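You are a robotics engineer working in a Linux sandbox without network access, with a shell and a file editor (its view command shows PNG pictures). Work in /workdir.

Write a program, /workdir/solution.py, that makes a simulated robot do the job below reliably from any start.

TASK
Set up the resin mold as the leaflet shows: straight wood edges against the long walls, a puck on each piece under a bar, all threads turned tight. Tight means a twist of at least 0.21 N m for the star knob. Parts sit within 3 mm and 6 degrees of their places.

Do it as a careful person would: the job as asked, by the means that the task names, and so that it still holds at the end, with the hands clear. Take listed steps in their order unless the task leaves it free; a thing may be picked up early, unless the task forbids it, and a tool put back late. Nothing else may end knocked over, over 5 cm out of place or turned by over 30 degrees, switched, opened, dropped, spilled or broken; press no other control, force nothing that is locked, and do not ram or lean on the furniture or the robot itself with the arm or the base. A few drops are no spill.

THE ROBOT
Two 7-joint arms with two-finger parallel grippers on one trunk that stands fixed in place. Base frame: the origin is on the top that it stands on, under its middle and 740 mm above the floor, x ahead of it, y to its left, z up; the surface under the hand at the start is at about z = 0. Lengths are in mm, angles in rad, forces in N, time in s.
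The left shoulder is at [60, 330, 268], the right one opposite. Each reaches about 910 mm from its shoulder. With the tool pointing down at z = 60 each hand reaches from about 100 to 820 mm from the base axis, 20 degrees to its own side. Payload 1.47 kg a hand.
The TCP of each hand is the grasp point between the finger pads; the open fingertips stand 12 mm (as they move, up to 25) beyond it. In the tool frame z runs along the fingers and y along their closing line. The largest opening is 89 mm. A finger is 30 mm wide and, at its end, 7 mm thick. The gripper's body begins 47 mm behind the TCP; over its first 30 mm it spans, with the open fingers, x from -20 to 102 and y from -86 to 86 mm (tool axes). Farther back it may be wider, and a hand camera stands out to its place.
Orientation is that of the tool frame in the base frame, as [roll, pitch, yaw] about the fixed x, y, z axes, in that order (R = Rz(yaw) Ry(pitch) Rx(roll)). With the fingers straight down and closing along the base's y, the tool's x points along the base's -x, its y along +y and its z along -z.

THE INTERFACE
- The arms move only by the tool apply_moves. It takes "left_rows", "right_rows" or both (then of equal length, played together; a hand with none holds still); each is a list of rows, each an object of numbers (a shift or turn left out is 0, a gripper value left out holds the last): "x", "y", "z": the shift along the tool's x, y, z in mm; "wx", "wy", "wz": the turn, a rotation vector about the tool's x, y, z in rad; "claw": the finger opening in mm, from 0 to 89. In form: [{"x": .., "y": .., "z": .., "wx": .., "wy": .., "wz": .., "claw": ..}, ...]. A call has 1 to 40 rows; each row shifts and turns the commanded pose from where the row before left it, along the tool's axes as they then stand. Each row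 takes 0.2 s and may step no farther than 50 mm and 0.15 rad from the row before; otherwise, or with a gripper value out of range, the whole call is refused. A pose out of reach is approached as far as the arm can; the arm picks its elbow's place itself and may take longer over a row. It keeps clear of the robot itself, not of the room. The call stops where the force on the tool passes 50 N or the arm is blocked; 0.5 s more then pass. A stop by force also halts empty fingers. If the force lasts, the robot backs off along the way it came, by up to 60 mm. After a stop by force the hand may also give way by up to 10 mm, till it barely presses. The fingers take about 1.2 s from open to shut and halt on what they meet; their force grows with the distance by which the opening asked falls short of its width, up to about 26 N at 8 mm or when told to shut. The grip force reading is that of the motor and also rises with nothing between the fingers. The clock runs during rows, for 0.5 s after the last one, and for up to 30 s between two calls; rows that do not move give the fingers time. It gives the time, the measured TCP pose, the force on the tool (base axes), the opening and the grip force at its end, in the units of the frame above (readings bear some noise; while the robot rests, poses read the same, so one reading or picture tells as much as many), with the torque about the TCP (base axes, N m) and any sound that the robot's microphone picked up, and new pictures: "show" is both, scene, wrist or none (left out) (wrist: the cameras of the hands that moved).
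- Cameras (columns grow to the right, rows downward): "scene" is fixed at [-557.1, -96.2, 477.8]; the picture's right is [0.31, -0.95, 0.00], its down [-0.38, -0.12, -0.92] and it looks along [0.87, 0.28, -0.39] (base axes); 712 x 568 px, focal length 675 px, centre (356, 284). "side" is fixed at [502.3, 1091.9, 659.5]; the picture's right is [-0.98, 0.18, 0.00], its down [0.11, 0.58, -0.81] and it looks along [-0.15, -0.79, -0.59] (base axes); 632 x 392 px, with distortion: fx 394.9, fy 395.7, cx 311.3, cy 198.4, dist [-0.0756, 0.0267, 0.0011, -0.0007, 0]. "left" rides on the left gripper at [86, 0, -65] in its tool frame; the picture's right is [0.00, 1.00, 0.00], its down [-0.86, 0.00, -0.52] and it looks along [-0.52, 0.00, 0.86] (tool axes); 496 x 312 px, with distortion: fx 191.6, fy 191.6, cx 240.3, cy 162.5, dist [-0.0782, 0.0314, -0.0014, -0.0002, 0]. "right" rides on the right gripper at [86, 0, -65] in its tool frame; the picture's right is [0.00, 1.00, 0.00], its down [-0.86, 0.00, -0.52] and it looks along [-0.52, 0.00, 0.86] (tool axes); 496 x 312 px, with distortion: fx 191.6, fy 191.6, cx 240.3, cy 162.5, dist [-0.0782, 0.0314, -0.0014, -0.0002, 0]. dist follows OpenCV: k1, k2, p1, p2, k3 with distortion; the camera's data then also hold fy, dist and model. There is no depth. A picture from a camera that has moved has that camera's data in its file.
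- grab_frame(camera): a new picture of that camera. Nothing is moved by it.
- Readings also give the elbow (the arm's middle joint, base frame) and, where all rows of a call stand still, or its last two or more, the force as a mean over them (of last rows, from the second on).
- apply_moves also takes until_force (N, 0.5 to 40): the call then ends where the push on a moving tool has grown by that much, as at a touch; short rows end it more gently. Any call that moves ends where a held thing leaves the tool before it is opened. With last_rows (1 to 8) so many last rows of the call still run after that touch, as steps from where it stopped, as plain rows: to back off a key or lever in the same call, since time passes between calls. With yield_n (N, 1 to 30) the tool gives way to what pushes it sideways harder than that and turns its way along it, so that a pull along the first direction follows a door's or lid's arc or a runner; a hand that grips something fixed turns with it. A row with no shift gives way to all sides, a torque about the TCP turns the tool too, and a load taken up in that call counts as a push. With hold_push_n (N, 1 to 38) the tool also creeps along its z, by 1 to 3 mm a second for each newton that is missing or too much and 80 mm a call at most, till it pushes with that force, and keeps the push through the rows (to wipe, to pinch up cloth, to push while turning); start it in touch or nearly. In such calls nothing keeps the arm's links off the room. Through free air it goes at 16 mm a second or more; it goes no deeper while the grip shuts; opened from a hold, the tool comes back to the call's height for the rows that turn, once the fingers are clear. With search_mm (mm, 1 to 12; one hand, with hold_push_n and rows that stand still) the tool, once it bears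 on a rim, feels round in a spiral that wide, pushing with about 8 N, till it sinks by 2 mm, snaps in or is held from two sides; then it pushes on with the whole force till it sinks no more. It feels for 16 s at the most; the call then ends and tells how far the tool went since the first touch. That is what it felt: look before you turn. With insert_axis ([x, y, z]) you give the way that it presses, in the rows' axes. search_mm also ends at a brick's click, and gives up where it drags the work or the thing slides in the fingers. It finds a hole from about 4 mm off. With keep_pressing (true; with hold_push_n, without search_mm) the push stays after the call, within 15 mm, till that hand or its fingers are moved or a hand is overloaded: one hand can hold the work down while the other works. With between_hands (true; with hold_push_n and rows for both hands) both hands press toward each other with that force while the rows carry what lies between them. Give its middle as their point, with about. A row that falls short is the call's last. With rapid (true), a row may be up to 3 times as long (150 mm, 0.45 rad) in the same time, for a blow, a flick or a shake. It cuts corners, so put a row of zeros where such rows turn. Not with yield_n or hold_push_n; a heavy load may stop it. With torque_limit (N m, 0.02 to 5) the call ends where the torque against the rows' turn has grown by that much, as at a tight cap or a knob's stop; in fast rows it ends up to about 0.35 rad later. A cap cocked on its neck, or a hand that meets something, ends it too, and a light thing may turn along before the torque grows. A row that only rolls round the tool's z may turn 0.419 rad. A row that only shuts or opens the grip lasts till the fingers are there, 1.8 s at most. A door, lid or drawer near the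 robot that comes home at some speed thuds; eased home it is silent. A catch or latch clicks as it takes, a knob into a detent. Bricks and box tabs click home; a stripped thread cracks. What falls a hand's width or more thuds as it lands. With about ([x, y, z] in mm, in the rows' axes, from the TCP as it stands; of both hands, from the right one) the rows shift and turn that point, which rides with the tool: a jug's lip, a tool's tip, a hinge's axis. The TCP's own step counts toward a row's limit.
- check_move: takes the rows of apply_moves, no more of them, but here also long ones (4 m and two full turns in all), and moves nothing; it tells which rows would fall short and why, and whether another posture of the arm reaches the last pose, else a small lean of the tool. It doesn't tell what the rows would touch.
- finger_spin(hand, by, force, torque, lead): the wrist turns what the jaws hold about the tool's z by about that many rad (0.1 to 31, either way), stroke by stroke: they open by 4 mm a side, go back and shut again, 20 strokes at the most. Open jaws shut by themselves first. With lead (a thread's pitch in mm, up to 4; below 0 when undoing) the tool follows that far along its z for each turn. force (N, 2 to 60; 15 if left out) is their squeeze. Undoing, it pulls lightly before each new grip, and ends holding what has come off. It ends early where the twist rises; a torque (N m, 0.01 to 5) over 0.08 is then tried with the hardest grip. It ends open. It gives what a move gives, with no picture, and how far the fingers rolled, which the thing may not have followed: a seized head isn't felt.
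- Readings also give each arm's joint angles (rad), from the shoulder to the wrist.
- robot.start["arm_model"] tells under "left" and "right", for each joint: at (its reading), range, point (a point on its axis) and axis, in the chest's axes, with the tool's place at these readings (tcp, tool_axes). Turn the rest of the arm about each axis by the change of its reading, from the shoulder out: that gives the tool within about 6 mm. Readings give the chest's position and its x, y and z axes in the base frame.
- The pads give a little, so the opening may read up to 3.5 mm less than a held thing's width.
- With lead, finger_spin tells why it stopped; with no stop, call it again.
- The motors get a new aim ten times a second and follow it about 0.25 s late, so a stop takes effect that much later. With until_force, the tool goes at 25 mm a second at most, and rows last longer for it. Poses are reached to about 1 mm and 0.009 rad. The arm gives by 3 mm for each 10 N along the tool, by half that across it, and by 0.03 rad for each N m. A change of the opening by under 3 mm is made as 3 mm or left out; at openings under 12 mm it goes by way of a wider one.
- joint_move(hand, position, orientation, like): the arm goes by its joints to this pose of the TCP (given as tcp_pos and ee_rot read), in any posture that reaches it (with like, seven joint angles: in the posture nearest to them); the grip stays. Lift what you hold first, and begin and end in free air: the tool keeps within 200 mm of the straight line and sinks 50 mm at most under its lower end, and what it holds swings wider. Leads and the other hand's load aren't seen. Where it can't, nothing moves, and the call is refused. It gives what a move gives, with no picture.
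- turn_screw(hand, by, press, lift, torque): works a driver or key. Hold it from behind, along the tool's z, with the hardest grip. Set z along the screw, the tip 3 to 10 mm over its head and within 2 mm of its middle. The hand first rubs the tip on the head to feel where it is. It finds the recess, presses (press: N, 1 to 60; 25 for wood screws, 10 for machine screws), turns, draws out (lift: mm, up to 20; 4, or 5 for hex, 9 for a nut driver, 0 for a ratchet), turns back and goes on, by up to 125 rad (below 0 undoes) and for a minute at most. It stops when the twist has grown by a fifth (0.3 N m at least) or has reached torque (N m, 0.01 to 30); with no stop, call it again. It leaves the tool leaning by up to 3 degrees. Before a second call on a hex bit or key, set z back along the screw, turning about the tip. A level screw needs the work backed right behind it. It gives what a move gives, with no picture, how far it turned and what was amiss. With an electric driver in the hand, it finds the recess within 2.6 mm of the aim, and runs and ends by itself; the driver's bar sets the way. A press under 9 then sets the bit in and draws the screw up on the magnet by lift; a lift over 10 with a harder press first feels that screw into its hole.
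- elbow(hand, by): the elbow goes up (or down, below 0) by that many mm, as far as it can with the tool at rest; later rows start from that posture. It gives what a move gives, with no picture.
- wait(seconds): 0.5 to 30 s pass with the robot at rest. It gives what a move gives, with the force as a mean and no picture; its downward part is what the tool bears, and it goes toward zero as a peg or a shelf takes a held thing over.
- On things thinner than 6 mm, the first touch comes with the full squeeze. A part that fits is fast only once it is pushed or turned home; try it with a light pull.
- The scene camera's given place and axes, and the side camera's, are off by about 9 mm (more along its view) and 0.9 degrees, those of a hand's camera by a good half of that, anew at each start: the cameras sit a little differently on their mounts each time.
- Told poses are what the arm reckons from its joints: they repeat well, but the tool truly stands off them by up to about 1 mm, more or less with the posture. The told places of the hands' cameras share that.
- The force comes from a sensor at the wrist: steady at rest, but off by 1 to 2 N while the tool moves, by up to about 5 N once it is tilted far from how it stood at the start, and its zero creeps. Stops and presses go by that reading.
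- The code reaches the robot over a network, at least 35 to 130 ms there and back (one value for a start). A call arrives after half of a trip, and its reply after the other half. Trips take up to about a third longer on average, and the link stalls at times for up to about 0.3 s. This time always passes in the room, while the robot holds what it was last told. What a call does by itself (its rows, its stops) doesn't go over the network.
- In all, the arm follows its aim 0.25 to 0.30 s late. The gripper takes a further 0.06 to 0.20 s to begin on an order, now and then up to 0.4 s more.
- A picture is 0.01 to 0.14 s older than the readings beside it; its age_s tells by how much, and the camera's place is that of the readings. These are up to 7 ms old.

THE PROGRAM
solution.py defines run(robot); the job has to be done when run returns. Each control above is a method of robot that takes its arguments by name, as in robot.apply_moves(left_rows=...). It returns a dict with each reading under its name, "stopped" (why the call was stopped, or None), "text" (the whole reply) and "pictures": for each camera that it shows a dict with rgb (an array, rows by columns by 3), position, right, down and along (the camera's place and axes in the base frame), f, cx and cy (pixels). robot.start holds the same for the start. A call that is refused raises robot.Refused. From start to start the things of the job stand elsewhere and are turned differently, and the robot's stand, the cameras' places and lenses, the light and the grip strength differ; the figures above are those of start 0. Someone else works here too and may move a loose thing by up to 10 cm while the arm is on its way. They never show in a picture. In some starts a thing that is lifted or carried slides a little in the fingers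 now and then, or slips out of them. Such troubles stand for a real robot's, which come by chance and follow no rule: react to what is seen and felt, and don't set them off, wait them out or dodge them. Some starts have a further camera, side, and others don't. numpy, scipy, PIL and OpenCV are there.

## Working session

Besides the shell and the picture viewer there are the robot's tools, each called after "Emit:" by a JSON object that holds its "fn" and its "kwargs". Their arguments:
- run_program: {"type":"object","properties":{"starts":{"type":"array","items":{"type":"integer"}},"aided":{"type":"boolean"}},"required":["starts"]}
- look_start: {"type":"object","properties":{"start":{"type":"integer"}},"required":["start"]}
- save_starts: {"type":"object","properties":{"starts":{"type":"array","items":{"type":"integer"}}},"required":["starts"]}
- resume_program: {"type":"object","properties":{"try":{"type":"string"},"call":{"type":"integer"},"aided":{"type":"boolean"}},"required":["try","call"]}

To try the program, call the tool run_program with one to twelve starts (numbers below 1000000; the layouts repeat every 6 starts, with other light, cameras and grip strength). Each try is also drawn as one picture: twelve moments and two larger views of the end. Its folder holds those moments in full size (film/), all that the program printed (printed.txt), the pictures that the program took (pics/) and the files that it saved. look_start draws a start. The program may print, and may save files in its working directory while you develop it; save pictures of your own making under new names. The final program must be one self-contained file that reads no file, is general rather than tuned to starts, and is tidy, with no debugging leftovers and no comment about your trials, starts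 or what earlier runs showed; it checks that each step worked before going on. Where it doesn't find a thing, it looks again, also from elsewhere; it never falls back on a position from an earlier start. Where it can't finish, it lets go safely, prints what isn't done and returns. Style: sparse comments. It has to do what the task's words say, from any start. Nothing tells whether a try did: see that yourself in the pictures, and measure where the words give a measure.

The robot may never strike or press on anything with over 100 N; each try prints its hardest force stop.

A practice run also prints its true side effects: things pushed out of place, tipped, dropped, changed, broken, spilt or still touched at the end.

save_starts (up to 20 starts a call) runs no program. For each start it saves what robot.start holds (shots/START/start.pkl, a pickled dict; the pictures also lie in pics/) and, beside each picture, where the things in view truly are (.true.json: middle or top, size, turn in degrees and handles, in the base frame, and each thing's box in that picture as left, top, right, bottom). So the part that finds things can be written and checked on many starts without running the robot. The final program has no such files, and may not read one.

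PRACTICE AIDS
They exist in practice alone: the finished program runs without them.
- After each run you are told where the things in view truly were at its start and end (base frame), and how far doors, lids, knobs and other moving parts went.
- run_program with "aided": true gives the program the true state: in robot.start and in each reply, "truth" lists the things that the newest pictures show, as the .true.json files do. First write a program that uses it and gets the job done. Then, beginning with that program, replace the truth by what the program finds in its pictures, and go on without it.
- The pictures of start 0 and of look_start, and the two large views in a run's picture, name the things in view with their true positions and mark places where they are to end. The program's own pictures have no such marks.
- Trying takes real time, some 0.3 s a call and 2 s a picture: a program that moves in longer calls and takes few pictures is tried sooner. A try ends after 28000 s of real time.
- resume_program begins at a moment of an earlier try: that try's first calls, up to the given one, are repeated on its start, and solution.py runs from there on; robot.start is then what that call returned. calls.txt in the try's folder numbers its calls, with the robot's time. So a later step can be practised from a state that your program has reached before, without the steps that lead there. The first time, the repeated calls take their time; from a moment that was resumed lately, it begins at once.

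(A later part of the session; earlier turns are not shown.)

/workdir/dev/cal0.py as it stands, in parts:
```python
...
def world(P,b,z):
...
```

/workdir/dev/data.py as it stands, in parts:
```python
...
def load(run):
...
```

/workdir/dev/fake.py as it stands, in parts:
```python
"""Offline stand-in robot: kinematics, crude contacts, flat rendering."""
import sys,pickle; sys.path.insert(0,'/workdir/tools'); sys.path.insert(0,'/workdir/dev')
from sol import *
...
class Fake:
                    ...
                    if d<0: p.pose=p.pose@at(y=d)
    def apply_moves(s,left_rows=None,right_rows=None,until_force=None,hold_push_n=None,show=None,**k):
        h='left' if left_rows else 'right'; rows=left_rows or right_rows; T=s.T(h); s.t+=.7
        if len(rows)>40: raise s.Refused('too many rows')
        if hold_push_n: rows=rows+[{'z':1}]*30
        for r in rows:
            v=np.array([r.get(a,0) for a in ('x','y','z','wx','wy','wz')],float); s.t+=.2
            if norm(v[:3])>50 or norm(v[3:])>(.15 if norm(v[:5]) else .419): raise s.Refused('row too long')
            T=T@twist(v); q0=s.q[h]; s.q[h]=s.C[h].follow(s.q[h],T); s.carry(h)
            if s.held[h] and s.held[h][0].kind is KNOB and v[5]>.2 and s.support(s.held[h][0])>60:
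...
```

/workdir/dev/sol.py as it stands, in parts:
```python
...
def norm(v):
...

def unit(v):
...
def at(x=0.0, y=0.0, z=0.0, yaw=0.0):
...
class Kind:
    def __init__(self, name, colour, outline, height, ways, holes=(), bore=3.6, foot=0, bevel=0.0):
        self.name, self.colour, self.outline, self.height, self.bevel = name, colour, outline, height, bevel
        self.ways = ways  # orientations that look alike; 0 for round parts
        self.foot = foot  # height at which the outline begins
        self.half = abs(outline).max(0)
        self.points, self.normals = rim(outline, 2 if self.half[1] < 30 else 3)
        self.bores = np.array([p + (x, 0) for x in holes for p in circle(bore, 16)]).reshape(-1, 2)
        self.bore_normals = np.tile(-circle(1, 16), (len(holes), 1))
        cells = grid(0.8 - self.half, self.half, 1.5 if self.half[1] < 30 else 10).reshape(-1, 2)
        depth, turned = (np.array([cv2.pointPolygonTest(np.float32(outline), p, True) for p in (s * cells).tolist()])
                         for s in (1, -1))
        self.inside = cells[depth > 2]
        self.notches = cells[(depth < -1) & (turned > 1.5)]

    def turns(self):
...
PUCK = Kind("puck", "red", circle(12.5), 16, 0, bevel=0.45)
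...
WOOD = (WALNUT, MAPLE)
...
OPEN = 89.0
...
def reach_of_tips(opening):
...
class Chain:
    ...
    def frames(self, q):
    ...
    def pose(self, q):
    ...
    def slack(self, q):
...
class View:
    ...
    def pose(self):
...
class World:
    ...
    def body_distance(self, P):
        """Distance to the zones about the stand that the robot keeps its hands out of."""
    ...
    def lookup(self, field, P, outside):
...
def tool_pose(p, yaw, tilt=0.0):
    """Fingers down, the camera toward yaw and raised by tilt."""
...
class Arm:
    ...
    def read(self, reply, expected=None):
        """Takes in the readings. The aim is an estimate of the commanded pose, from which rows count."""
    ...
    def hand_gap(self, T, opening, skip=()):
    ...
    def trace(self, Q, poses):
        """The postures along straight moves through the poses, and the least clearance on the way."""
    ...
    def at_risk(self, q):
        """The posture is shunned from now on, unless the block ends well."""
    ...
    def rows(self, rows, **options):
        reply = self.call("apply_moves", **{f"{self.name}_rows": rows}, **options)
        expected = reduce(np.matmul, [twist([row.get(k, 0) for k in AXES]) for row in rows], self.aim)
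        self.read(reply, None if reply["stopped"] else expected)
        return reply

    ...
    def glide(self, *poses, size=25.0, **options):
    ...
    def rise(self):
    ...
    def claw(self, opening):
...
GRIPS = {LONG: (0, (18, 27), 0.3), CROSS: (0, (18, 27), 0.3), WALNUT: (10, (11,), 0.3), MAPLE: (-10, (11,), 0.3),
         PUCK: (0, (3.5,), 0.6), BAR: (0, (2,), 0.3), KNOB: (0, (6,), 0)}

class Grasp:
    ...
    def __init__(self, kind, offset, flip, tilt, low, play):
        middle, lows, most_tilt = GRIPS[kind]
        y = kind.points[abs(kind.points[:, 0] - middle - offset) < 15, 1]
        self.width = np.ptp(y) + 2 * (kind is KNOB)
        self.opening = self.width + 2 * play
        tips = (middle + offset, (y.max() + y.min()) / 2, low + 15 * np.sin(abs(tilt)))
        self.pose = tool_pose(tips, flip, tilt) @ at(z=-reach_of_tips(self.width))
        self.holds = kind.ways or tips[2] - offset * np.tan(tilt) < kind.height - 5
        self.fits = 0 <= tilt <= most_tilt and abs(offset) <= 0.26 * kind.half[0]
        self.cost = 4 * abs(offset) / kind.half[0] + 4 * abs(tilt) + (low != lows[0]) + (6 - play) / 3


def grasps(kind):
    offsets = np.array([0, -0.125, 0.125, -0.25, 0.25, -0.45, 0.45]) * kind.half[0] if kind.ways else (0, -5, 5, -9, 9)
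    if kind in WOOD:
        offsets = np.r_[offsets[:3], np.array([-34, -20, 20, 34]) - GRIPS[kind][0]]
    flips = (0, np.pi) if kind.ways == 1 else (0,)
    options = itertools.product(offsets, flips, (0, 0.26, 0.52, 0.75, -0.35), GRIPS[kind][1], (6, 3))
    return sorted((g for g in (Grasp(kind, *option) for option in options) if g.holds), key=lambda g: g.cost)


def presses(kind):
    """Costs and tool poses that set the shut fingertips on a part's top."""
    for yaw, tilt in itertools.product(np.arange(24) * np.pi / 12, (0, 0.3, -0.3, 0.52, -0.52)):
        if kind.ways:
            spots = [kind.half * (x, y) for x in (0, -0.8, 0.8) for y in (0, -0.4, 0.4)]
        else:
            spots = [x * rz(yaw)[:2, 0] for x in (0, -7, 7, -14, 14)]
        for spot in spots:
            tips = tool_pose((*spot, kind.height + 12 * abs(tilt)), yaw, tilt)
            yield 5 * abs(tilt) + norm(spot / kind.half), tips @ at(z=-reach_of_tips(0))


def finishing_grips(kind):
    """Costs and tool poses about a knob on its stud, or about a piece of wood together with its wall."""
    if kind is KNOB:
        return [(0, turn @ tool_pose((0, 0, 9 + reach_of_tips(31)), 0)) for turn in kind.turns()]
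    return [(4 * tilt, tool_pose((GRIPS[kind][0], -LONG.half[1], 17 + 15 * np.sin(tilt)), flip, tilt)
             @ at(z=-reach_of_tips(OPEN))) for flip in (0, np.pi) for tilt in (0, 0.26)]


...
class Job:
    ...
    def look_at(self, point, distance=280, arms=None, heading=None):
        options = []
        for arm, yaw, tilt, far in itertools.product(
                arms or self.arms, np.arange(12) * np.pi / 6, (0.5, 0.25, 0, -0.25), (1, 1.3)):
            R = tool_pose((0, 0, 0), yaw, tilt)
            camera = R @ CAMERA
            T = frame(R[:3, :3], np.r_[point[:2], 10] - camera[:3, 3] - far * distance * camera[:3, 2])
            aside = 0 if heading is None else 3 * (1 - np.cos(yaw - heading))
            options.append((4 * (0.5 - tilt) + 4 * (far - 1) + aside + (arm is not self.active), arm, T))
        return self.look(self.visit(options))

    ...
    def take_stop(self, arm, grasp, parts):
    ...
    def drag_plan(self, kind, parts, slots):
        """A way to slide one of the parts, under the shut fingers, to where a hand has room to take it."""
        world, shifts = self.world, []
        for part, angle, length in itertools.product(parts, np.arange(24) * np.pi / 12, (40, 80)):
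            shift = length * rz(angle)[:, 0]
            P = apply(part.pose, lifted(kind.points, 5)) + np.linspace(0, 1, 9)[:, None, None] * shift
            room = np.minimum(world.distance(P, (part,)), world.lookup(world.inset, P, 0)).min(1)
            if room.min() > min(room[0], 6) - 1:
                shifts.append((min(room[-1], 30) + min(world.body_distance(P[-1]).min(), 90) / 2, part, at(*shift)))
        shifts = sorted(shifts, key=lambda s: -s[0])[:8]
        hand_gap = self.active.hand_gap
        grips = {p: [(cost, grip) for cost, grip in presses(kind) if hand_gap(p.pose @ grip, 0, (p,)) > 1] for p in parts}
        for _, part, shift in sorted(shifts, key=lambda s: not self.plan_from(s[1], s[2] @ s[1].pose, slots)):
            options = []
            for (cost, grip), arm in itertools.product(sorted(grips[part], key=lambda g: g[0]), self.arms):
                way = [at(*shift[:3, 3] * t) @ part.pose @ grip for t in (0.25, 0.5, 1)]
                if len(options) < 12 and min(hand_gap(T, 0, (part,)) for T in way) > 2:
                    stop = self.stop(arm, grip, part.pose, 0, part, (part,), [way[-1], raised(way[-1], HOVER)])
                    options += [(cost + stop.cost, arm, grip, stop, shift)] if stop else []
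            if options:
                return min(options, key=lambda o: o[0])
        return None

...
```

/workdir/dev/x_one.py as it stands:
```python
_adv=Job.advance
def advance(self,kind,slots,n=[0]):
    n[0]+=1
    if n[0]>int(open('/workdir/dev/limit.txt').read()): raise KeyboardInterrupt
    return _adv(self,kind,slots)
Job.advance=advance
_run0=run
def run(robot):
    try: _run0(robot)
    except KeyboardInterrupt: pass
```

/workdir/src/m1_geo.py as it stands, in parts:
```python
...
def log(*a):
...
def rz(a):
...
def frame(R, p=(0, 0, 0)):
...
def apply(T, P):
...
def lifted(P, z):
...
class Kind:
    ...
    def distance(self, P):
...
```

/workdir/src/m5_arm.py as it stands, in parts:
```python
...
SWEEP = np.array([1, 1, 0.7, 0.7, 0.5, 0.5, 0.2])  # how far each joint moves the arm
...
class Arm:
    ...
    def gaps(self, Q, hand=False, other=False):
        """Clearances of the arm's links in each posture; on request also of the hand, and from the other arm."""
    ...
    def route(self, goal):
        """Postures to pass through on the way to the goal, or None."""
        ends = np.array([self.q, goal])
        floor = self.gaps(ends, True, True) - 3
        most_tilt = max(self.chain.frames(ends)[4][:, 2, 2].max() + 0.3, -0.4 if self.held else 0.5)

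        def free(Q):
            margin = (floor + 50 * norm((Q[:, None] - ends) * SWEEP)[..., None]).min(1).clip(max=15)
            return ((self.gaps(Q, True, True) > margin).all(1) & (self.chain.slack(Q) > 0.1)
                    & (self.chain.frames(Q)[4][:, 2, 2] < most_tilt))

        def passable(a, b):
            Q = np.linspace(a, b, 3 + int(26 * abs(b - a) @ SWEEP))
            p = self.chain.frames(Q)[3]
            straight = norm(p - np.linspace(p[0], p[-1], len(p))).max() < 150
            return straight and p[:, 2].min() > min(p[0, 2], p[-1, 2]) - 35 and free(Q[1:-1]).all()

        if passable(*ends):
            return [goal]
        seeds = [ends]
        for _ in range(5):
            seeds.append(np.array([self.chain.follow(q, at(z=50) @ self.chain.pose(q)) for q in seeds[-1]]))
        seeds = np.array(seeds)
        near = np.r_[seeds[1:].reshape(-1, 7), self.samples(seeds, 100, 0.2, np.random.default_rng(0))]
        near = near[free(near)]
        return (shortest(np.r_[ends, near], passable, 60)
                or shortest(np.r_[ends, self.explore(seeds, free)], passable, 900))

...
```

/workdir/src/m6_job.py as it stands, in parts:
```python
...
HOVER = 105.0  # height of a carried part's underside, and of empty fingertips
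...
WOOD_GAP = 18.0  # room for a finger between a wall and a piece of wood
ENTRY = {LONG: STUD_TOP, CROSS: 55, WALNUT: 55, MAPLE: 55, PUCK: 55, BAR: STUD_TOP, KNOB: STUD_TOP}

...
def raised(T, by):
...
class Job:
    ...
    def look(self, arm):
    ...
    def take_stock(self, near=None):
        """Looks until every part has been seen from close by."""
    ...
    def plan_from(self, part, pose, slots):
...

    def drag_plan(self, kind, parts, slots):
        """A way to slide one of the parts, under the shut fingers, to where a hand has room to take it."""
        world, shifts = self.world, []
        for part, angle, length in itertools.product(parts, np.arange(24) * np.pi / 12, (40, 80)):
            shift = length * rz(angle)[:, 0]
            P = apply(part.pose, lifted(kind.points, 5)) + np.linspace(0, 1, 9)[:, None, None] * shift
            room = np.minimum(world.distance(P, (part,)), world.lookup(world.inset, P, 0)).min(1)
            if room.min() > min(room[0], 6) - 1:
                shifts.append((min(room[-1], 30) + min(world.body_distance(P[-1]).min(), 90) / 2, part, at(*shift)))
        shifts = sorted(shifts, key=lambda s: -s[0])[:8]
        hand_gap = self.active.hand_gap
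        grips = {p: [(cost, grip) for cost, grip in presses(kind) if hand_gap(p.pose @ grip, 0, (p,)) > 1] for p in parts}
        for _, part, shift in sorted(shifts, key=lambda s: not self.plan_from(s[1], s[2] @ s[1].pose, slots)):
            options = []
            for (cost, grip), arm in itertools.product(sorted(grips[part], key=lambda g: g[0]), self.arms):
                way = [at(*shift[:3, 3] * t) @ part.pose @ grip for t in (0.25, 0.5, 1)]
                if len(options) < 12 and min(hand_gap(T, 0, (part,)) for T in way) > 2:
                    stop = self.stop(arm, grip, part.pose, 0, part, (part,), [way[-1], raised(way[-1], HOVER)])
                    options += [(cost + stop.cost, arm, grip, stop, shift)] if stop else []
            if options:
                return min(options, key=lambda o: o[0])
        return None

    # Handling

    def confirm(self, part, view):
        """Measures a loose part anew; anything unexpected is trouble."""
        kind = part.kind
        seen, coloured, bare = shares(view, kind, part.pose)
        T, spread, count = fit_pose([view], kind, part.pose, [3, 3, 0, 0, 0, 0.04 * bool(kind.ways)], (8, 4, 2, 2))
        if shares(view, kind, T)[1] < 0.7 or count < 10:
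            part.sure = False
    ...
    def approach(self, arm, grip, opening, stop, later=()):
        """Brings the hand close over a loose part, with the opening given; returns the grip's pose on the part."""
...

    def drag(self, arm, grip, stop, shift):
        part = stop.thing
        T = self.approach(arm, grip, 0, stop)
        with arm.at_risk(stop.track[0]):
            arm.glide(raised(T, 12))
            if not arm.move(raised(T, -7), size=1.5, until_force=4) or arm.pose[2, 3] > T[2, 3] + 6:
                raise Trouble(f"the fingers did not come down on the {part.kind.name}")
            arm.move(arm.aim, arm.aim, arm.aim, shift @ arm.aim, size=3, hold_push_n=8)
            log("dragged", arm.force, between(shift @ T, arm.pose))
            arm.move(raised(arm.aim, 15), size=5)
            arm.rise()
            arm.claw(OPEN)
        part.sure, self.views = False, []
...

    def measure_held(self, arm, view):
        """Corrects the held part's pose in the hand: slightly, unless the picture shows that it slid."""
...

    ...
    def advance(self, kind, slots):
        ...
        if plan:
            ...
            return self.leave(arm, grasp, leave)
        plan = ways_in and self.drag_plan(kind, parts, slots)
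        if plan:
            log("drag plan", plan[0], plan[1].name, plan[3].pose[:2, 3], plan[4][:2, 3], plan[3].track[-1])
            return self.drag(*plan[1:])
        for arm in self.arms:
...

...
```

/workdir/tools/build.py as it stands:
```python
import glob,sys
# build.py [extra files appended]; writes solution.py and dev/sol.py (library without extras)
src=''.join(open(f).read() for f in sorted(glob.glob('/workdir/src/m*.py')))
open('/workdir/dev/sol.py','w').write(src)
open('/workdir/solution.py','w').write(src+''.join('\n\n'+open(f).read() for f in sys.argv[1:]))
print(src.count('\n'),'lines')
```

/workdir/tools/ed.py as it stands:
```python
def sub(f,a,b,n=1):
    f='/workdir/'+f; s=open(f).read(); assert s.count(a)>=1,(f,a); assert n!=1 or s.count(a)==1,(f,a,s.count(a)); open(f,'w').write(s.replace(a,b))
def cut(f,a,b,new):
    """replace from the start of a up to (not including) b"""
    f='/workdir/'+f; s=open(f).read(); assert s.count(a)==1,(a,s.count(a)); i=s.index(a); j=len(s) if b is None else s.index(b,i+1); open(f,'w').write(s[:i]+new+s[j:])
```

```bash
cd /workdir; grep -v "star knob'" runs/026_start61/log.txt | cut -c1-200; sed -n 5,33p runs/026_start61/trace.txt | cut -c1-200 | sed 's/real=[0-9.]* //; s/apply_moves/am/; s/ q=.*//; s/right_rows/r/; s/left_rows/r/'; python tools/pics.py 026_start61 2 1.2 0 1 2 3
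```

```text
c0 p0 @
c0 p0 drag plan 5.91 left [133.5 -280.9] [56.57 56.57] [1.18 0.25 0.08 2.04 0.33 0.68 2.06]
c11 p1 dragged [-4.5 -3.4 12.2] [-8.7 0.7 18.8|-6 -12 10]
c15 p2 @
c15 p2 puck left [146 -275] -> [190 40] spot 1.40 3.60 1.60 [1.69 0.73 -0.44 1.69 0.87 0.86 1.27] [1.09 0.14 -0.05 2.5 0.24 0.83 0.32]
c24 p4 trouble the puck was not gripped
c31 p6 mold 1.65 [45, 45] [-0.3 0.0 0.0|0 0 -3]
c33 p7 @
5 t=702.8 am left {'r': 1, 'show': 'wrist'} p=[144.1, -262.8, 147.1] F=[0.6, 0.4, 0.7] T=[-0.03, 0.09, 0.0] w=88.8 g=0.0
6 t=705.0 am left {'r': 2} p=[144.1, -262.8, 147.0] F=[0.9, 0.3, 0.8] T=[-0.02, 0.14, -0.01] w=0.0 g=22.2
7 t=705.0 check_move left {'r': 6} real=0.3
8 t=706.5 am left {'r': 4} p=[147.4, -260.9, 79.0] F=[0.6, 0.2, 0.7] T=[-0.01, 0.09, 0.01] w=0.0 g=22.4
9 t=707.4 am left {'r': 1} p=[147.6, -260.6, 55.3] F=[0.5, 0.4, 0.5] T=[-0.05, 0.08, 0.01] w=0.0 g=21.9
10 t=711.1 am left {'r': 13, 'until_force': 4} p=[147.2, -260.7, 37.4] F=[0.6, 0.4, 1.8] T=[-0.04, 0.1, 0.01] w=0.0 g=22.4
11 t=717.8 am left {'r': 30, 'hold_push_n': 8} p=[197.3, -216.4, 27.2] F=[-4.5, -3.4, 12.2] T=[-0.08, 0.24, 0.04] w=0.0 g=22.0
12 t=719.0 am left {'r': 3} p=[201.8, -210.2, 34.4] F=[0.6, 0.4, 0.7] T=[-0.03, 0.09, 0.0] w=0.0 g=21.8
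13 t=721.8 am left {'r': 11} p=[201.7, -211.2, 149.5] F=[0.9, 0.6, 0.7] T=[-0.05, 0.13, -0.01] w=0.0 g=22.5
14 t=724.0 am left {'r': 2} p=[201.8, -211.3, 149.7] F=[0.8, 0.3, 0.7] T=[-0.01, 0.13, -0.01] w=88.4 g=0.0
15 t=724.8 am left {'r': 1, 'show': 'wrist'} p=[201.8, -211.3, 149.7] F=[0.8, 0.1, 0.8] T=[0.01, 0.12, -0.01] w=88.4 g=0.1
16 t=731.3 joint_move left {} p=[117.6, -226.9, 91.7] F=[0.6, 0.3, 0.2] T=[-0.04, 0.11, 0.02] w=88.4 g=0.0
17 t=732.5 joint_move left {} p=[153.0, -271.4, 137.1] F=[0.8, 0.3, 1.0] T=[-0.02, 0.09, 0.0] w=88.4 g=0.0
18 t=733.3 am left {'r': 1, 'show': 'wrist'} p=[153.1, -271.1, 136.9] F=[0.5, 0.6, 0.7] T=[-0.07, 0.07, 0.02] w=88.4 g=0.0
19 t=735.1 am left {'r': 2} p=[153.1, -271.1, 136.8] F=[0.5, 0.4, 0.7] T=[-0.04, 0.07, 0.02] w=35.9 g=0.1
20 t=735.1 check_move left {'r': 6} real=0.1
21 t=736.6 am left {'r': 4} p=[153.0, -269.7, 67.7] F=[0.7, 0.5, 0.8] T=[-0.05, 0.09, 0.03] w=35.9 g=0.0
22 t=737.4 am left {'r': 1, 'show': 'wrist'} p=[152.9, -269.5, 67.9] F=[0.7, 0.6, 0.9] T=[-0.06, 0.08, 0.03] w=35.9 g=0.1
23 t=740.2 am left {'r': 11, 'until_force': 6} p=[151.6, -270.1, 32.0] F=[0.8, 0.4, 0.8] T=[-0.03, 0.1, 0.02] w=35.9 g=0.1
24 t=741.8 am left {'r': 2} p=[151.5, -270.0, 32.0] F=[0.7, 0.4, 1.0] T=[-0.01, 0.09, 0.01] w=27.8 g=27.7
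25 t=743.0 am left {'r': 2} p=[151.5, -270.1, 32.0] F=[0.8, 0.6, 0.9] T=[-0.05, 0.09, 0.02] w=32.6 g=0.1
26 t=745.8 am left {'r': 11} p=[151.3, -269.8, 150.4] F=[0.8, 0.5, 0.6] T=[-0.06, 0.1, 0.02] w=32.6 g=0.0
27 t=747.6 am left {'r': 2} p=[151.2, -270.1, 150.5] F=[0.8, 0.4, 0.8] T=[-0.03, 0.09, 0.01] w=88.8 g=0.0
28 t=748.4 am left {'r': 1, 'show': 'wrist'} p=[151.2, -270.1, 150.5] F=[0.7, 0.3, 0.8] T=[-0.02, 0.08, 0.01] w=88.8 g=0.1
29 t=750.6 joint_move left {} p=[167.4, -57.5, 298.1] F=[0.7, 0.3, 0.3] T=[-0.03, 0.11, 0.01] w=88.8 g=0.0
30 t=752.2 joint_move left {} p=[369.1, 117.9, 241.2] F=[0.6, -0.1, -0.9] T=[0.07, 0.05, 0.05] w=88.8 g=0.0
31 t=753.0 am left {'r': 1, 'show': 'wrist'} p=[369.0, 118.0, 241.1] F=[0.5, -0.2, -0.9] T=[0.09, 0.04, 0.05] w=88.8 g=0.1
32 t=755.7 joint_move left {} p=[194.0, -58.6, 191.8] F=[0.6, -0.4, 0.0] T=[0.03, 0.09, 0.0] w=88.8 g=0.1
33 t=756.5 am left {'r': 1, 'show': 'wrist'} p=[194.3, -57.8, 191.9] F=[0.7, 0.2, -0.1] T=[-0.03, 0.09, -0.03] w=88.8 g=0.0
```

View /workdir/view/a.png

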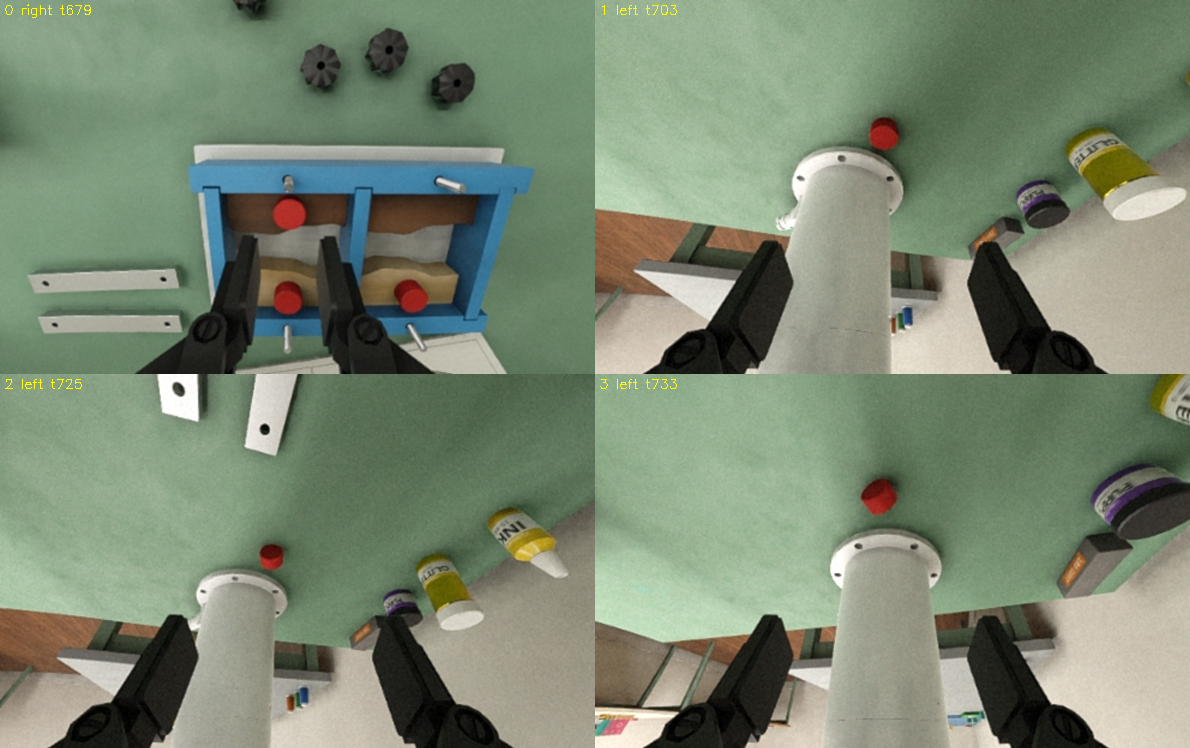

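```bash
cd /workdir; cat > /tmp/e.py <<'E'
import sys; sys.path.insert(0,'/workdir/tools')
from ed import *
sub('src/m1_geo.py','''        depth, turned = (np.array([cv2.pointPolygonTest(np.float32(outline), p, True) for p in (s * cells).tolist()])
                         for s in (1, -1))
        self.inside = cells[depth > 2]
        self.notches = cells[(depth < -1) & (turned > 1.5)]
''','''        self.inside = cells[self.depth(cells) > 2]
        self.notches = cells[(self.depth(cells) < -1) & (self.depth(-cells) > 1.5)]

    def depth(self, points):
        return np.array([cv2.pointPolygonTest(np.float32(self.outline), p, True) for p in points.tolist()])
''')
cut('src/m6_job.py','def presses(kind):','def finishing_grips','''def presses(kind):
    """Costs, spots on a part's top, and the tool poses that set the shut fingertips' lowest corner on them."""
    spots = kind.half * list(itertools.product((0, -0.4, 0.4, -0.8, 0.8), (0, -0.5, 0.5)))
    for spot, yaw, tilt in itertools.product(
            spots[kind.depth(spots) > 4], np.arange(24) * np.pi / 12, (0, 0.3, -0.3, 0.52, -0.52)):
        grip = tool_pose((*spot, kind.height), yaw, tilt) @ at(15 * np.sign(tilt), 0, -reach_of_tips(0))
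        yield 5 * abs(tilt) + norm(spot / kind.half), spot, grip


''')
sub('src/m6_job.py','''        grips = {p: [(cost, grip) for cost, grip in presses(kind) if hand_gap(p.pose @ grip, 0, (p,)) > 1] for p in parts}
''','''        grips = {p: [g for g in sorted(presses(kind), key=lambda g: g[0]) if hand_gap(p.pose @ g[2], 0, (p,)) > 1]
                 for p in parts}
''')
sub('src/m6_job.py','''            options = []
            for (cost, grip), arm in itertools.product(sorted(grips[part], key=lambda g: g[0]), self.arms):
                way = [at(*shift[:3, 3] * t) @ part.pose @ grip for t in (0.25, 0.5, 1)]
                if len(options) < 12 and min(hand_gap(T, 0, (part,)) for T in way) > 2:
''','''            options, ahead = [], unit(shift[:2, 3] @ part.pose[:2, :2])
            for (cost, spot, grip), arm in itertools.product(grips[part], self.arms):
                way = [at(*shift[:3, 3] * t) @ part.pose @ grip for t in (0.25, 0.5, 1)]
                upright = kind.depth(spot + 0.7 * kind.height * ahead[None])[0] > 0
                if len(options) < 12 and upright and min(hand_gap(T, 0, (part,)) for T in way) > 2:
''')
sub('src/m6_job.py','PUCK: (0, (3.5,), 0.6)','PUCK: (0, (3.5, 2), 0.6)')
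sub('src/m6_job.py','tips[2] - offset * np.tan(tilt) < kind.height - 5','tips[2] - offset * np.tan(tilt) < kind.height - 3.5')
cut('src/m6_job.py','    offsets = np.array([0, -0.125','    if kind in WOOD:','''    offsets = np.array([0, -0.125, 0.125, -0.25, 0.25, -0.45, 0.45]) * kind.half[0] * (1 if kind.ways else 2.3)
''')
sub('src/m6_job.py','(0, 0.26, 0.52, 0.75, -0.35), GRIPS','(0, 0.26, 0.52, 0.75, -0.35, -0.52), GRIPS')
E
python /tmp/e.py; python tools/build.py; cd dev; python t_plan.py 023_start60/state193.pkl; python t_plan.py 023_start61/state353.pkl
cat > t_ring.py <<'E'
from data import *
import sol,state,time
job=state.load(vars(sol),None,'/workdir/runs/023_start61/state353.pkl'); job.grasps={k:grasps(k) for k in GRIPS}
p=[p for p in job.world.parts if p.kind is PUCK and not p.done][0]
for ang in (-20,0,20,33,50,70,90,110,130):
    out=[]
    for r in (78,82,86,90,94,98,102):
        p.pose=at(60+r*np.cos(np.radians(ang)),-330+r*np.sin(np.radians(ang)))
        g=next((g for g in job.grasps[PUCK] for a in job.arms if job.take_stop(a,g,[p])),None)
        out.append('  - ' if g is None else f'{g.cost:4.1f}')
    print(ang,*out)
E
python t_ring.py
```

```text
1741 lines
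walnut piece [array([137.37, 281.37])] 168
direct_plan 0.7 None
fetch_plan 0.8 None
drag_plan 2.3 None
puck [array([ 133.471, -280.883])] 132
direct_plan 2.5 None
fetch_plan 9.4 (np.float64(16.47710015983518), 'left', array([[ 0.939,  0.   , -0.343, 21.383],
       [ 0.   , -1.   ,  0.   ,  0.   ],
       [-0.343,  0.   , -0.939, 30.279]]), array([ 133.471, -280.883]), np.float64(3.392245639661536), array([190.,  40.]))
drag_plan 10.3 None
-20   -    -    -    -    -    -    - 
0   -    -    -    -    -   4.2  3.7
20   -    -   6.5  3.7  2.5  1.4  1.4
33   -    -   6.5  3.7  2.5  1.4  1.4
50  6.5  6.5  3.7  2.1  1.4  1.4  1.4
70  6.5  6.5  3.7  2.1  1.4  1.4  1.4
90   -    -   4.2  3.1  3.1  2.1  2.1
110   -    -    -    -    -   4.0  4.0
130   -    -    -   2.1  2.1  2.1  2.1
```

```bash
cd /workdir; cat > /tmp/e.py <<'E'
import sys; sys.path.insert(0,'/workdir/tools')
from ed import *
sub('src/m1_geo.py','''        self.inside = cells[self.depth(cells) > 2]
        self.notches = cells[(self.depth(cells) < -1) & (self.depth(-cells) > 1.5)]

    def depth(self, points):
        return np.array([cv2.pointPolygonTest(np.float32(self.outline), p, True) for p in points.tolist()])
''','''        depth, turned = (np.array([cv2.pointPolygonTest(np.float32(outline), p, True) for p in (s * cells).tolist()])
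                         for s in (1, -1))
        self.inside = cells[depth > 2]
        self.notches = cells[(depth < -1) & (turned > 1.5)]
''')
cut('src/m6_job.py','def presses(kind):','def finishing_grips','''def pushes(kind, heading):
    """Costs and tool poses that set the shut fingers behind a part, to push it that way in its own frame."""
    P = lifted(kind.inside, 0) @ rz(heading)
    for aside, flip, tilt in itertools.product((0, -6, 6, -11, 11), (1, -1), (0, 0.3, 0.52, -0.35, -0.52)):
        tips = P[:, 0].min() - 2 - PUSH_GAP, P[:, 1].mean() + aside, 3 + 15 * np.sin(abs(tilt))
        grip = at(yaw=heading) @ tool_pose(tips, flip * np.pi / 2, tilt) @ at(z=-reach_of_tips(0))
        if tips[2] < kind.height - 4:
            yield 4 * abs(tilt) + abs(aside) / 5, grip


''')
sub('src/m6_job.py','''ENTRY = {''','''PUSH_GAP = 18.0  # from a part to the middle of the shut fingers, as they come down beside it
ENTRY = {''')
cut('src/m6_job.py','    def drag_plan(self','    # Handling','''    def push_plan(self, kind, parts, slots):
        """A way to push one of the parts along the table to where a hand has room to take it."""
        world, hand_gap, shifts = self.world, self.active.hand_gap, []
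        headings = np.linspace(0, 2 * np.pi, 4 if kind.ways else 16, endpoint=False)
        for part, heading, length in itertools.product(parts, headings, (30, 60, 90)):
            shift = length * part.pose[:3, :3] @ rz(heading)[:, 0]
            P = apply(part.pose, lifted(kind.points, 5)) + np.linspace(0, 1, 9)[:, None, None] * shift
            room = np.minimum(world.distance(P, (part,)), world.lookup(world.inset, P, 0)).min(1)
            if room.min() > min(room[0], 6) - 4:
                gain = min(room[-1], 30) + min(world.body_distance(P[-1]).min(), 90) / 2
                shifts.append((gain, part, heading, shift))
        plans = []
        for gain, part, heading, shift in sorted(shifts, key=lambda s: -s[0]):
            options, stroke = [], shift + (PUSH_GAP - 10) * unit(shift)
            for (cost, grip), arm in itertools.product(pushes(kind, heading), self.arms):
                way = [at(*stroke * t) @ part.pose @ grip for t in (0, 0.25, 0.5, 0.75, 1)]
                if min(hand_gap(T, 0, (part,)) for T in way) > 2:
                    stop = self.stop(arm, grip, part.pose, 0, part, (part,), [way[-1], raised(way[-1], HOVER)])
                    options += [(cost + stop.cost - gain / 5, arm, grip, stop, stroke)] if stop else []
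            if options:
                plans.append(min(options, key=lambda o: o[0]))
                if self.plan_from(part, at(*shift) @ part.pose, slots):
                    return plans[-1]
            if len(plans) == 6:
                break
        return min(plans, key=lambda o: o[0], default=None)

''')
cut('src/m6_job.py','    def drag(self','    def measure_held','''    def push(self, arm, grip, stop, stroke):
        part = stop.thing
        T = self.approach(arm, grip, 0, stop)
        with arm.at_risk(stop.track[0]):
            arm.glide(T, size=4, until_force=6)
            arm.glide(at(*stroke) @ T, size=4, until_force=10)
            arm.glide(at(*-8 * unit(stroke)) @ arm.aim)
            arm.rise()
            arm.claw(OPEN)
        part.sure, self.views = False, []
        self.look(arm)
        self.take_stock(part.pose[:2, 3] + stroke[:2])

''')
sub('src/m6_job.py','self.drag_plan(kind','self.push_plan(kind')
sub('src/m6_job.py','''log("drag plan", plan[0], plan[1].name, plan[3].pose[:2, 3], plan[4][:2, 3], plan[3].track[-1])
            return self.drag(''','''log("push plan", plan[0], plan[1].name, plan[3].pose[:2, 3], plan[4][:2], plan[3].track[-1])
            return self.push(''')
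E
python /tmp/e.py; python tools/build.py; cd dev; sed -i 's/drag_plan/push_plan/; s/getattr(p\[4\],.pose.,p\[4\])\[:2,3\]/p[4].pose[:2,3] if hasattr(p[4],"pose") else p[4]/' t_plan.py; python t_plan.py 023_start60/state193.pkl; python t_plan.py 023_start61/state353.pkl | tail -3; grep -n "drag\|hold_push" fake.py p3.py 2>/dev/null | head
```

```text
1739 lines
walnut piece [array([137.37, 281.37])] 168
direct_plan 0.9 None
fetch_plan 0.9 None
push_plan 1.7 (np.float64(4.938933909056679), 'right', array([[  0.   ,   1.   ,  -0.   , -66.7  ],
       [  0.939,  -0.   ,  -0.343,  16.449],
       [ -0.343,   0.   ,  -0.939,  30.565]]), array([137.37, 281.37]), np.float64(3.4621424680594677), array([-66.938, -71.577,   0.   ]))
push_plan 6.7 (np.float64(-1.825617658108321), 'left', array([[ 0.664,  0.707, -0.242, -7.471],
       [ 0.664, -0.707, -0.242, 34.314],
       [-0.343,  0.   , -0.939, 30.565]]), array([ 133.471, -280.883]), np.float64(4.6363743736731236), array([ 69.296, -69.296,   0.   ]))
fake.py:115:    def apply_moves(s,left_rows=None,right_rows=None,until_force=None,hold_push_n=None,show=None,**k):
fake.py:118:        if hold_push_n: rows=rows+[{'z':1}]*30
fake.py:142:                    if not(until_force or hold_push_n): s.hits[('ram',p.kind.name)]=s.n
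fake.py:143:                    return s.reply(None if hold_push_n else 'force')
p3.py:6:    if a[0] in ('trouble','misfit','drag plan') or (VERB and a[0] not in('held','base','off','left','stroke','free z','left at','push','spin','long wall','cross wall','star knob','@','pinch')): print(" ",*[x.round(1).tolist() if isinstance(x,np.ndarray) else x for x in a])
```

```bash
cd /workdir; cat > /tmp/e.py <<'E'
import sys; sys.path.insert(0,'/workdir/tools')
from ed import *
sub('src/m6_job.py','''    P = lifted(kind.inside, 0) @ rz(heading)
''','''    P = lifted(kind.inside, 0) @ rz(heading)
    steady = np.ptp(P[:, 0]) > 17 and not kind.foot
''')
sub('src/m6_job.py','        if tips[2] < kind.height - 4:','        if steady and tips[2] < kind.height - 4:')
E
python /tmp/e.py; sed -i 's/drag plan/push plan/' dev/p3.py; echo /workdir/runs/023_start60/state193.pkl > dev/resume.txt; echo 2 > dev/limit.txt; python tools/build.py dev/x_one.py dev/x_run.py
```

```text
1740 lines
```

Emit:
{"fn": "resume_program", "kwargs": {"try": "023_start60", "call": 193}}

```text
start 60: the program ran to its end; ended at 500 s after 32 calls; force stops 0; side effects: none; picture: runs/027_start60/film.png
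truly, at the start (base frame, mm): mold base middle [388.0, 201.0, 40.0], turned -129.0 degrees; long wall middle [524.0, 534.0, 20.0], turned -112.0 degrees; long wall middle [573.0, 452.0, 20.0], turned -135.0 degrees; cross wall middle [576.0, 360.0, 20.0], turned -60.0 degrees; cross wall middle [615.0, 318.0, 20.0], turned -57.0 degrees; cross wall middle [772.0, 396.0, 20.0], turned -14.0 degrees; walnut piece middle [139.0, 281.0, 12.0], turned -133.0 degrees; red puck middle [289.0, -127.0, 8.0], turned -123.0 degrees; walnut piece middle [80.0, 147.0, 12.0], turned -121.0 degrees; red puck middle [46.0, -141.0, 8.0], turned -111.0 degrees; maple piece middle [186.0, 60.0, 12.0], turned -142.0 degrees; red puck middle [228.0, -180.0, 8.0], turned -121.0 degrees; maple piece middle [89.0, -43.0, 12.0], turned -138.0 degrees; red puck middle [306.0, -202.0, 8.0], turned -142.0 degrees; clamp bar middle [237.0, -8.0, 5.0], turned -51.0 degrees; clamp bar middle [273.0, -42.0, 5.0], turned -45.0 degrees
truly, at the end (base frame, mm): mold base middle [388.0, 201.0, 40.0], turned -129.0 degrees; long wall middle [441.0, 158.0, 35.0], turned 52.0 degrees; long wall middle [336.0, 243.0, 35.0], turned -129.0 degrees; cross wall middle [458.0, 288.0, 35.0], turned -129.0 degrees; cross wall middle [389.0, 201.0, 35.0], turned -129.0 degrees; cross wall middle [319.0, 112.0, 35.0], turned -129.0 degrees; walnut piece middle [65.0, 168.0, 12.0], turned -58.0 degrees; red puck middle [289.0, -127.0, 8.0], turned -123.0 degrees; walnut piece middle [324.0, 180.0, 27.0], turned -129.0 degrees; red puck middle [46.0, -141.0, 8.0], turned -111.0 degrees; maple piece middle [186.0, 60.0, 12.0], turned -142.0 degrees; red puck middle [228.0, -180.0, 8.0], turned -121.0 degrees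; maple piece middle [89.0, -43.0, 12.0], turned -138.0 degrees; red puck middle [306.0, -202.0, 8.0], turned -142.0 degrees; clamp bar middle [237.0, -8.0, 5.0], turned -51.0 degrees; clamp bar middle [273.0, -42.0, 5.0], turned -45.0 degrees
calls 32 time 500
```

```bash
cd /workdir; grep -v "star knob'" runs/027_start60/log.txt | cut -c1-200; cat > tools/tr.py <<'E'
import sys,re
# tr.py RUN a b : compact trace lines
L=open(f'/workdir/runs/{sys.argv[1]}/trace.txt').read().splitlines()[int(sys.argv[2])-1:int(sys.argv[3])]
for l in L:
    l=re.sub(r'real=[\d.]+ | T=\[[^\]]*\]| like=\[[^\]]*\]| g=[\d.-]+','',l)
    if len(sys.argv)<5: l=re.sub(r' q=\[[^\]]*\]','',l)
    for a,b in (('apply_moves','am'),('joint_move','jm'),("'right_rows': ",''),("'left_rows': ",''),("'show': 'wrist'",'pic'),("'until_force': ",'uf'),(', ',','),('stopped in row','row'),('the force on the tool changed by as much as was asked','force')): l=l.replace(a,b)
    print(l[:170])
E
python tools/tr.py 027_start60 9 16; python tools/pics.py 027_start60 2 1.2 0 1 2 3
```

```text
c0 p-1 @
c0 p-1 push plan 4.94 right [137.4 281.4] [-66.94 -71.58] [1.11 0.37 0.28 1.93 0.31 0.7 1.9]
c13 p1 @
c13 p1 walnut piece right [64 227] -> [70 160] spot 2.60 4.00 2.80 [0.89 0.76 0.98 2.01 -1.43 1.08 2.18] [0.4 0.5 0.86 2.55 -0.64 -0.08 -0.32]
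c26 p4 held [-0.0 0.2 0.0|-0 -0 -0] 9 [5.6 0.9 -3.7|-1 4 -5] 52
c26 p4 off [-5.6 0.8 -3.2|-3 3 9]
c29 p4 left -2.61
c32 p5 @
9 t=452.7 am right {25,uf10} p=[128.6,246.8,31.4] F=[0.0,-0.1,0.2] w=0.0
10 t=453.5 am right {1} p=[134.1,252.5,30.9] F=[0.2,-0.2,0.3] w=0.0
11 t=456.1 am right {10} p=[134.6,252.1,151.4] F=[0.1,0.3,0.6] w=0.0
12 t=458.3 am right {2} p=[134.6,252.2,151.2] F=[0.0,-0.2,0.3] w=88.3
13 t=459.1 am right {1,pic} p=[134.6,252.2,151.1] F=[-0.1,0.0,0.3] w=88.3
14 t=471.3 jm right {} p=[120.5,146.1,59.0] F=[-0.2,0.3,0.6] w=88.3
15 t=472.9 jm right {} p=[39.7,213.6,144.0] F=[-0.1,-0.1,0.1] w=88.3
16 t=473.7 am right {1,pic} p=[39.6,213.6,144.1] F=[0.3,0.1,0.2] w=88.3
```

View /workdir/view/a.png

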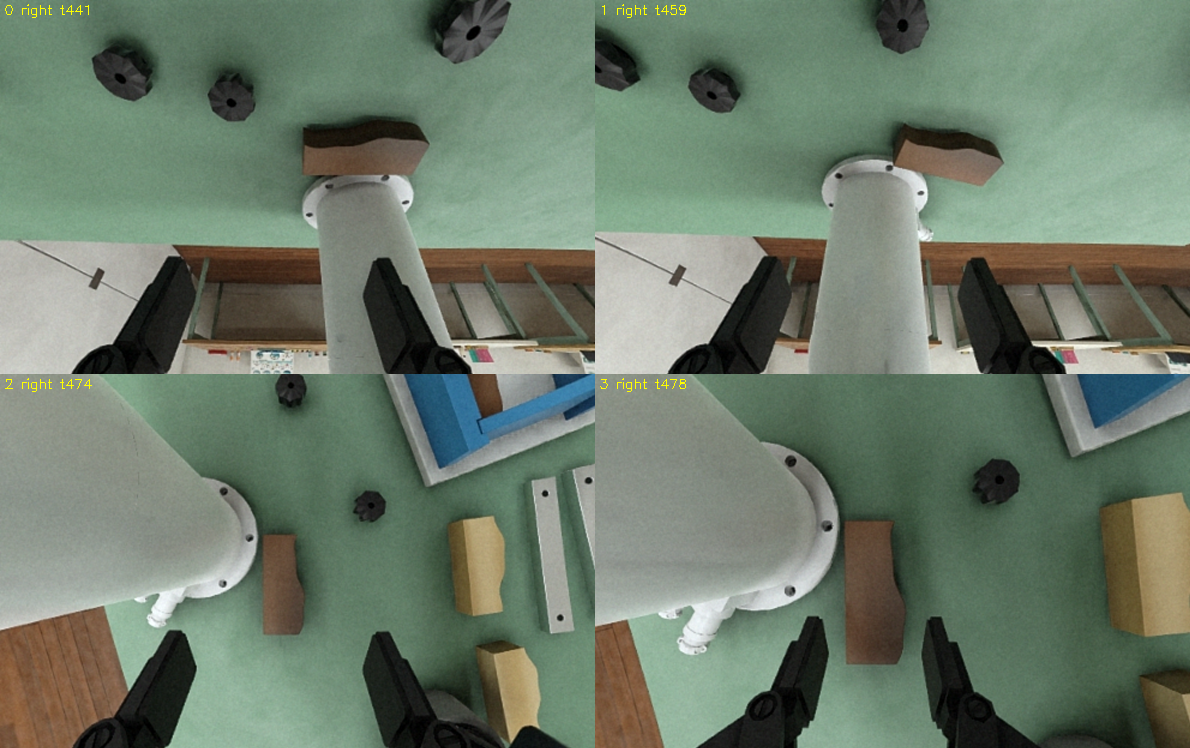

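```bash
cd /workdir; cat > /tmp/e.py <<'E'
import sys; sys.path.insert(0,'/workdir/tools')
from ed import *
cut('src/m5_arm.py','        most_tilt = max(','        def passable(a, b):','''        tips, axes = self.chain.frames(ends)[3:]
        lowest, most_tilt = min(*tips[:, 2], 140) - 30, max(axes[:, 2, 2].max() + 0.3, -0.4 if self.held else 0.5)

        def free(Q):
            margin = (floor + 50 * norm((Q[:, None] - ends) * SWEEP)[..., None]).min(1).clip(max=15)
            p, R = self.chain.frames(Q)[3:]
            return ((self.gaps(Q, True, True) > margin).all(1) & (self.chain.slack(Q) > 0.1)
                    & (R[:, 2, 2] < most_tilt) & (p[:, 2] > lowest))

''')
E
python /tmp/e.py; python tools/build.py dev/x_run.py; cat tools/stats.py
```

```text
1742 lines
import sys,glob,re,collections
import numpy as np
np.set_printoptions(precision=1,suppress=True,linewidth=220)
S=collections.defaultdict(lambda:collections.defaultdict(list))
num=lambda s:[float(x) for x in re.findall(r'-?\d+\.?\d*',s)]
for f in sorted(sum([glob.glob(f'/workdir/runs/{a}*/log.txt') for a in sys.argv[1:]],[])):
    kind=None
    for l in open(f):
        c,p,t=l.strip().split(' ',2)
        m=re.match(r'(long wall|cross wall|walnut|maple|puck|clamp bar|star knob).* (slot|spot) ',t)
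        if m: kind=m[1] if m[2]=='slot' else None; tries=0; continue
        if not kind: continue
        if t.startswith('off'): tries+=1
        elif t.startswith('left at'): S[kind]['at'].append(num(t)[:7]); S[kind]['left'].append(last); S[kind]['tries'].append(tries-1)
        elif t.startswith('left'): last=num(t)[0]
        elif t.startswith('free z'): S[kind]['z'].append(num(t)[2])
for k,d in S.items():
    a=np.array(d['at']); print(k,len(a),'tries',collections.Counter(d['tries']).most_common(),'left',np.percentile(d['left'],[0,50,100]),'z',np.percentile(d['z'],[0,50,100]),'x',np.percentile(a[:,0],[0,50,100]),'y',np.percentile(a[:,1],[0,50,100]),'yaw',abs(a[:,5]).max(),'n',a[:,6].min())
```

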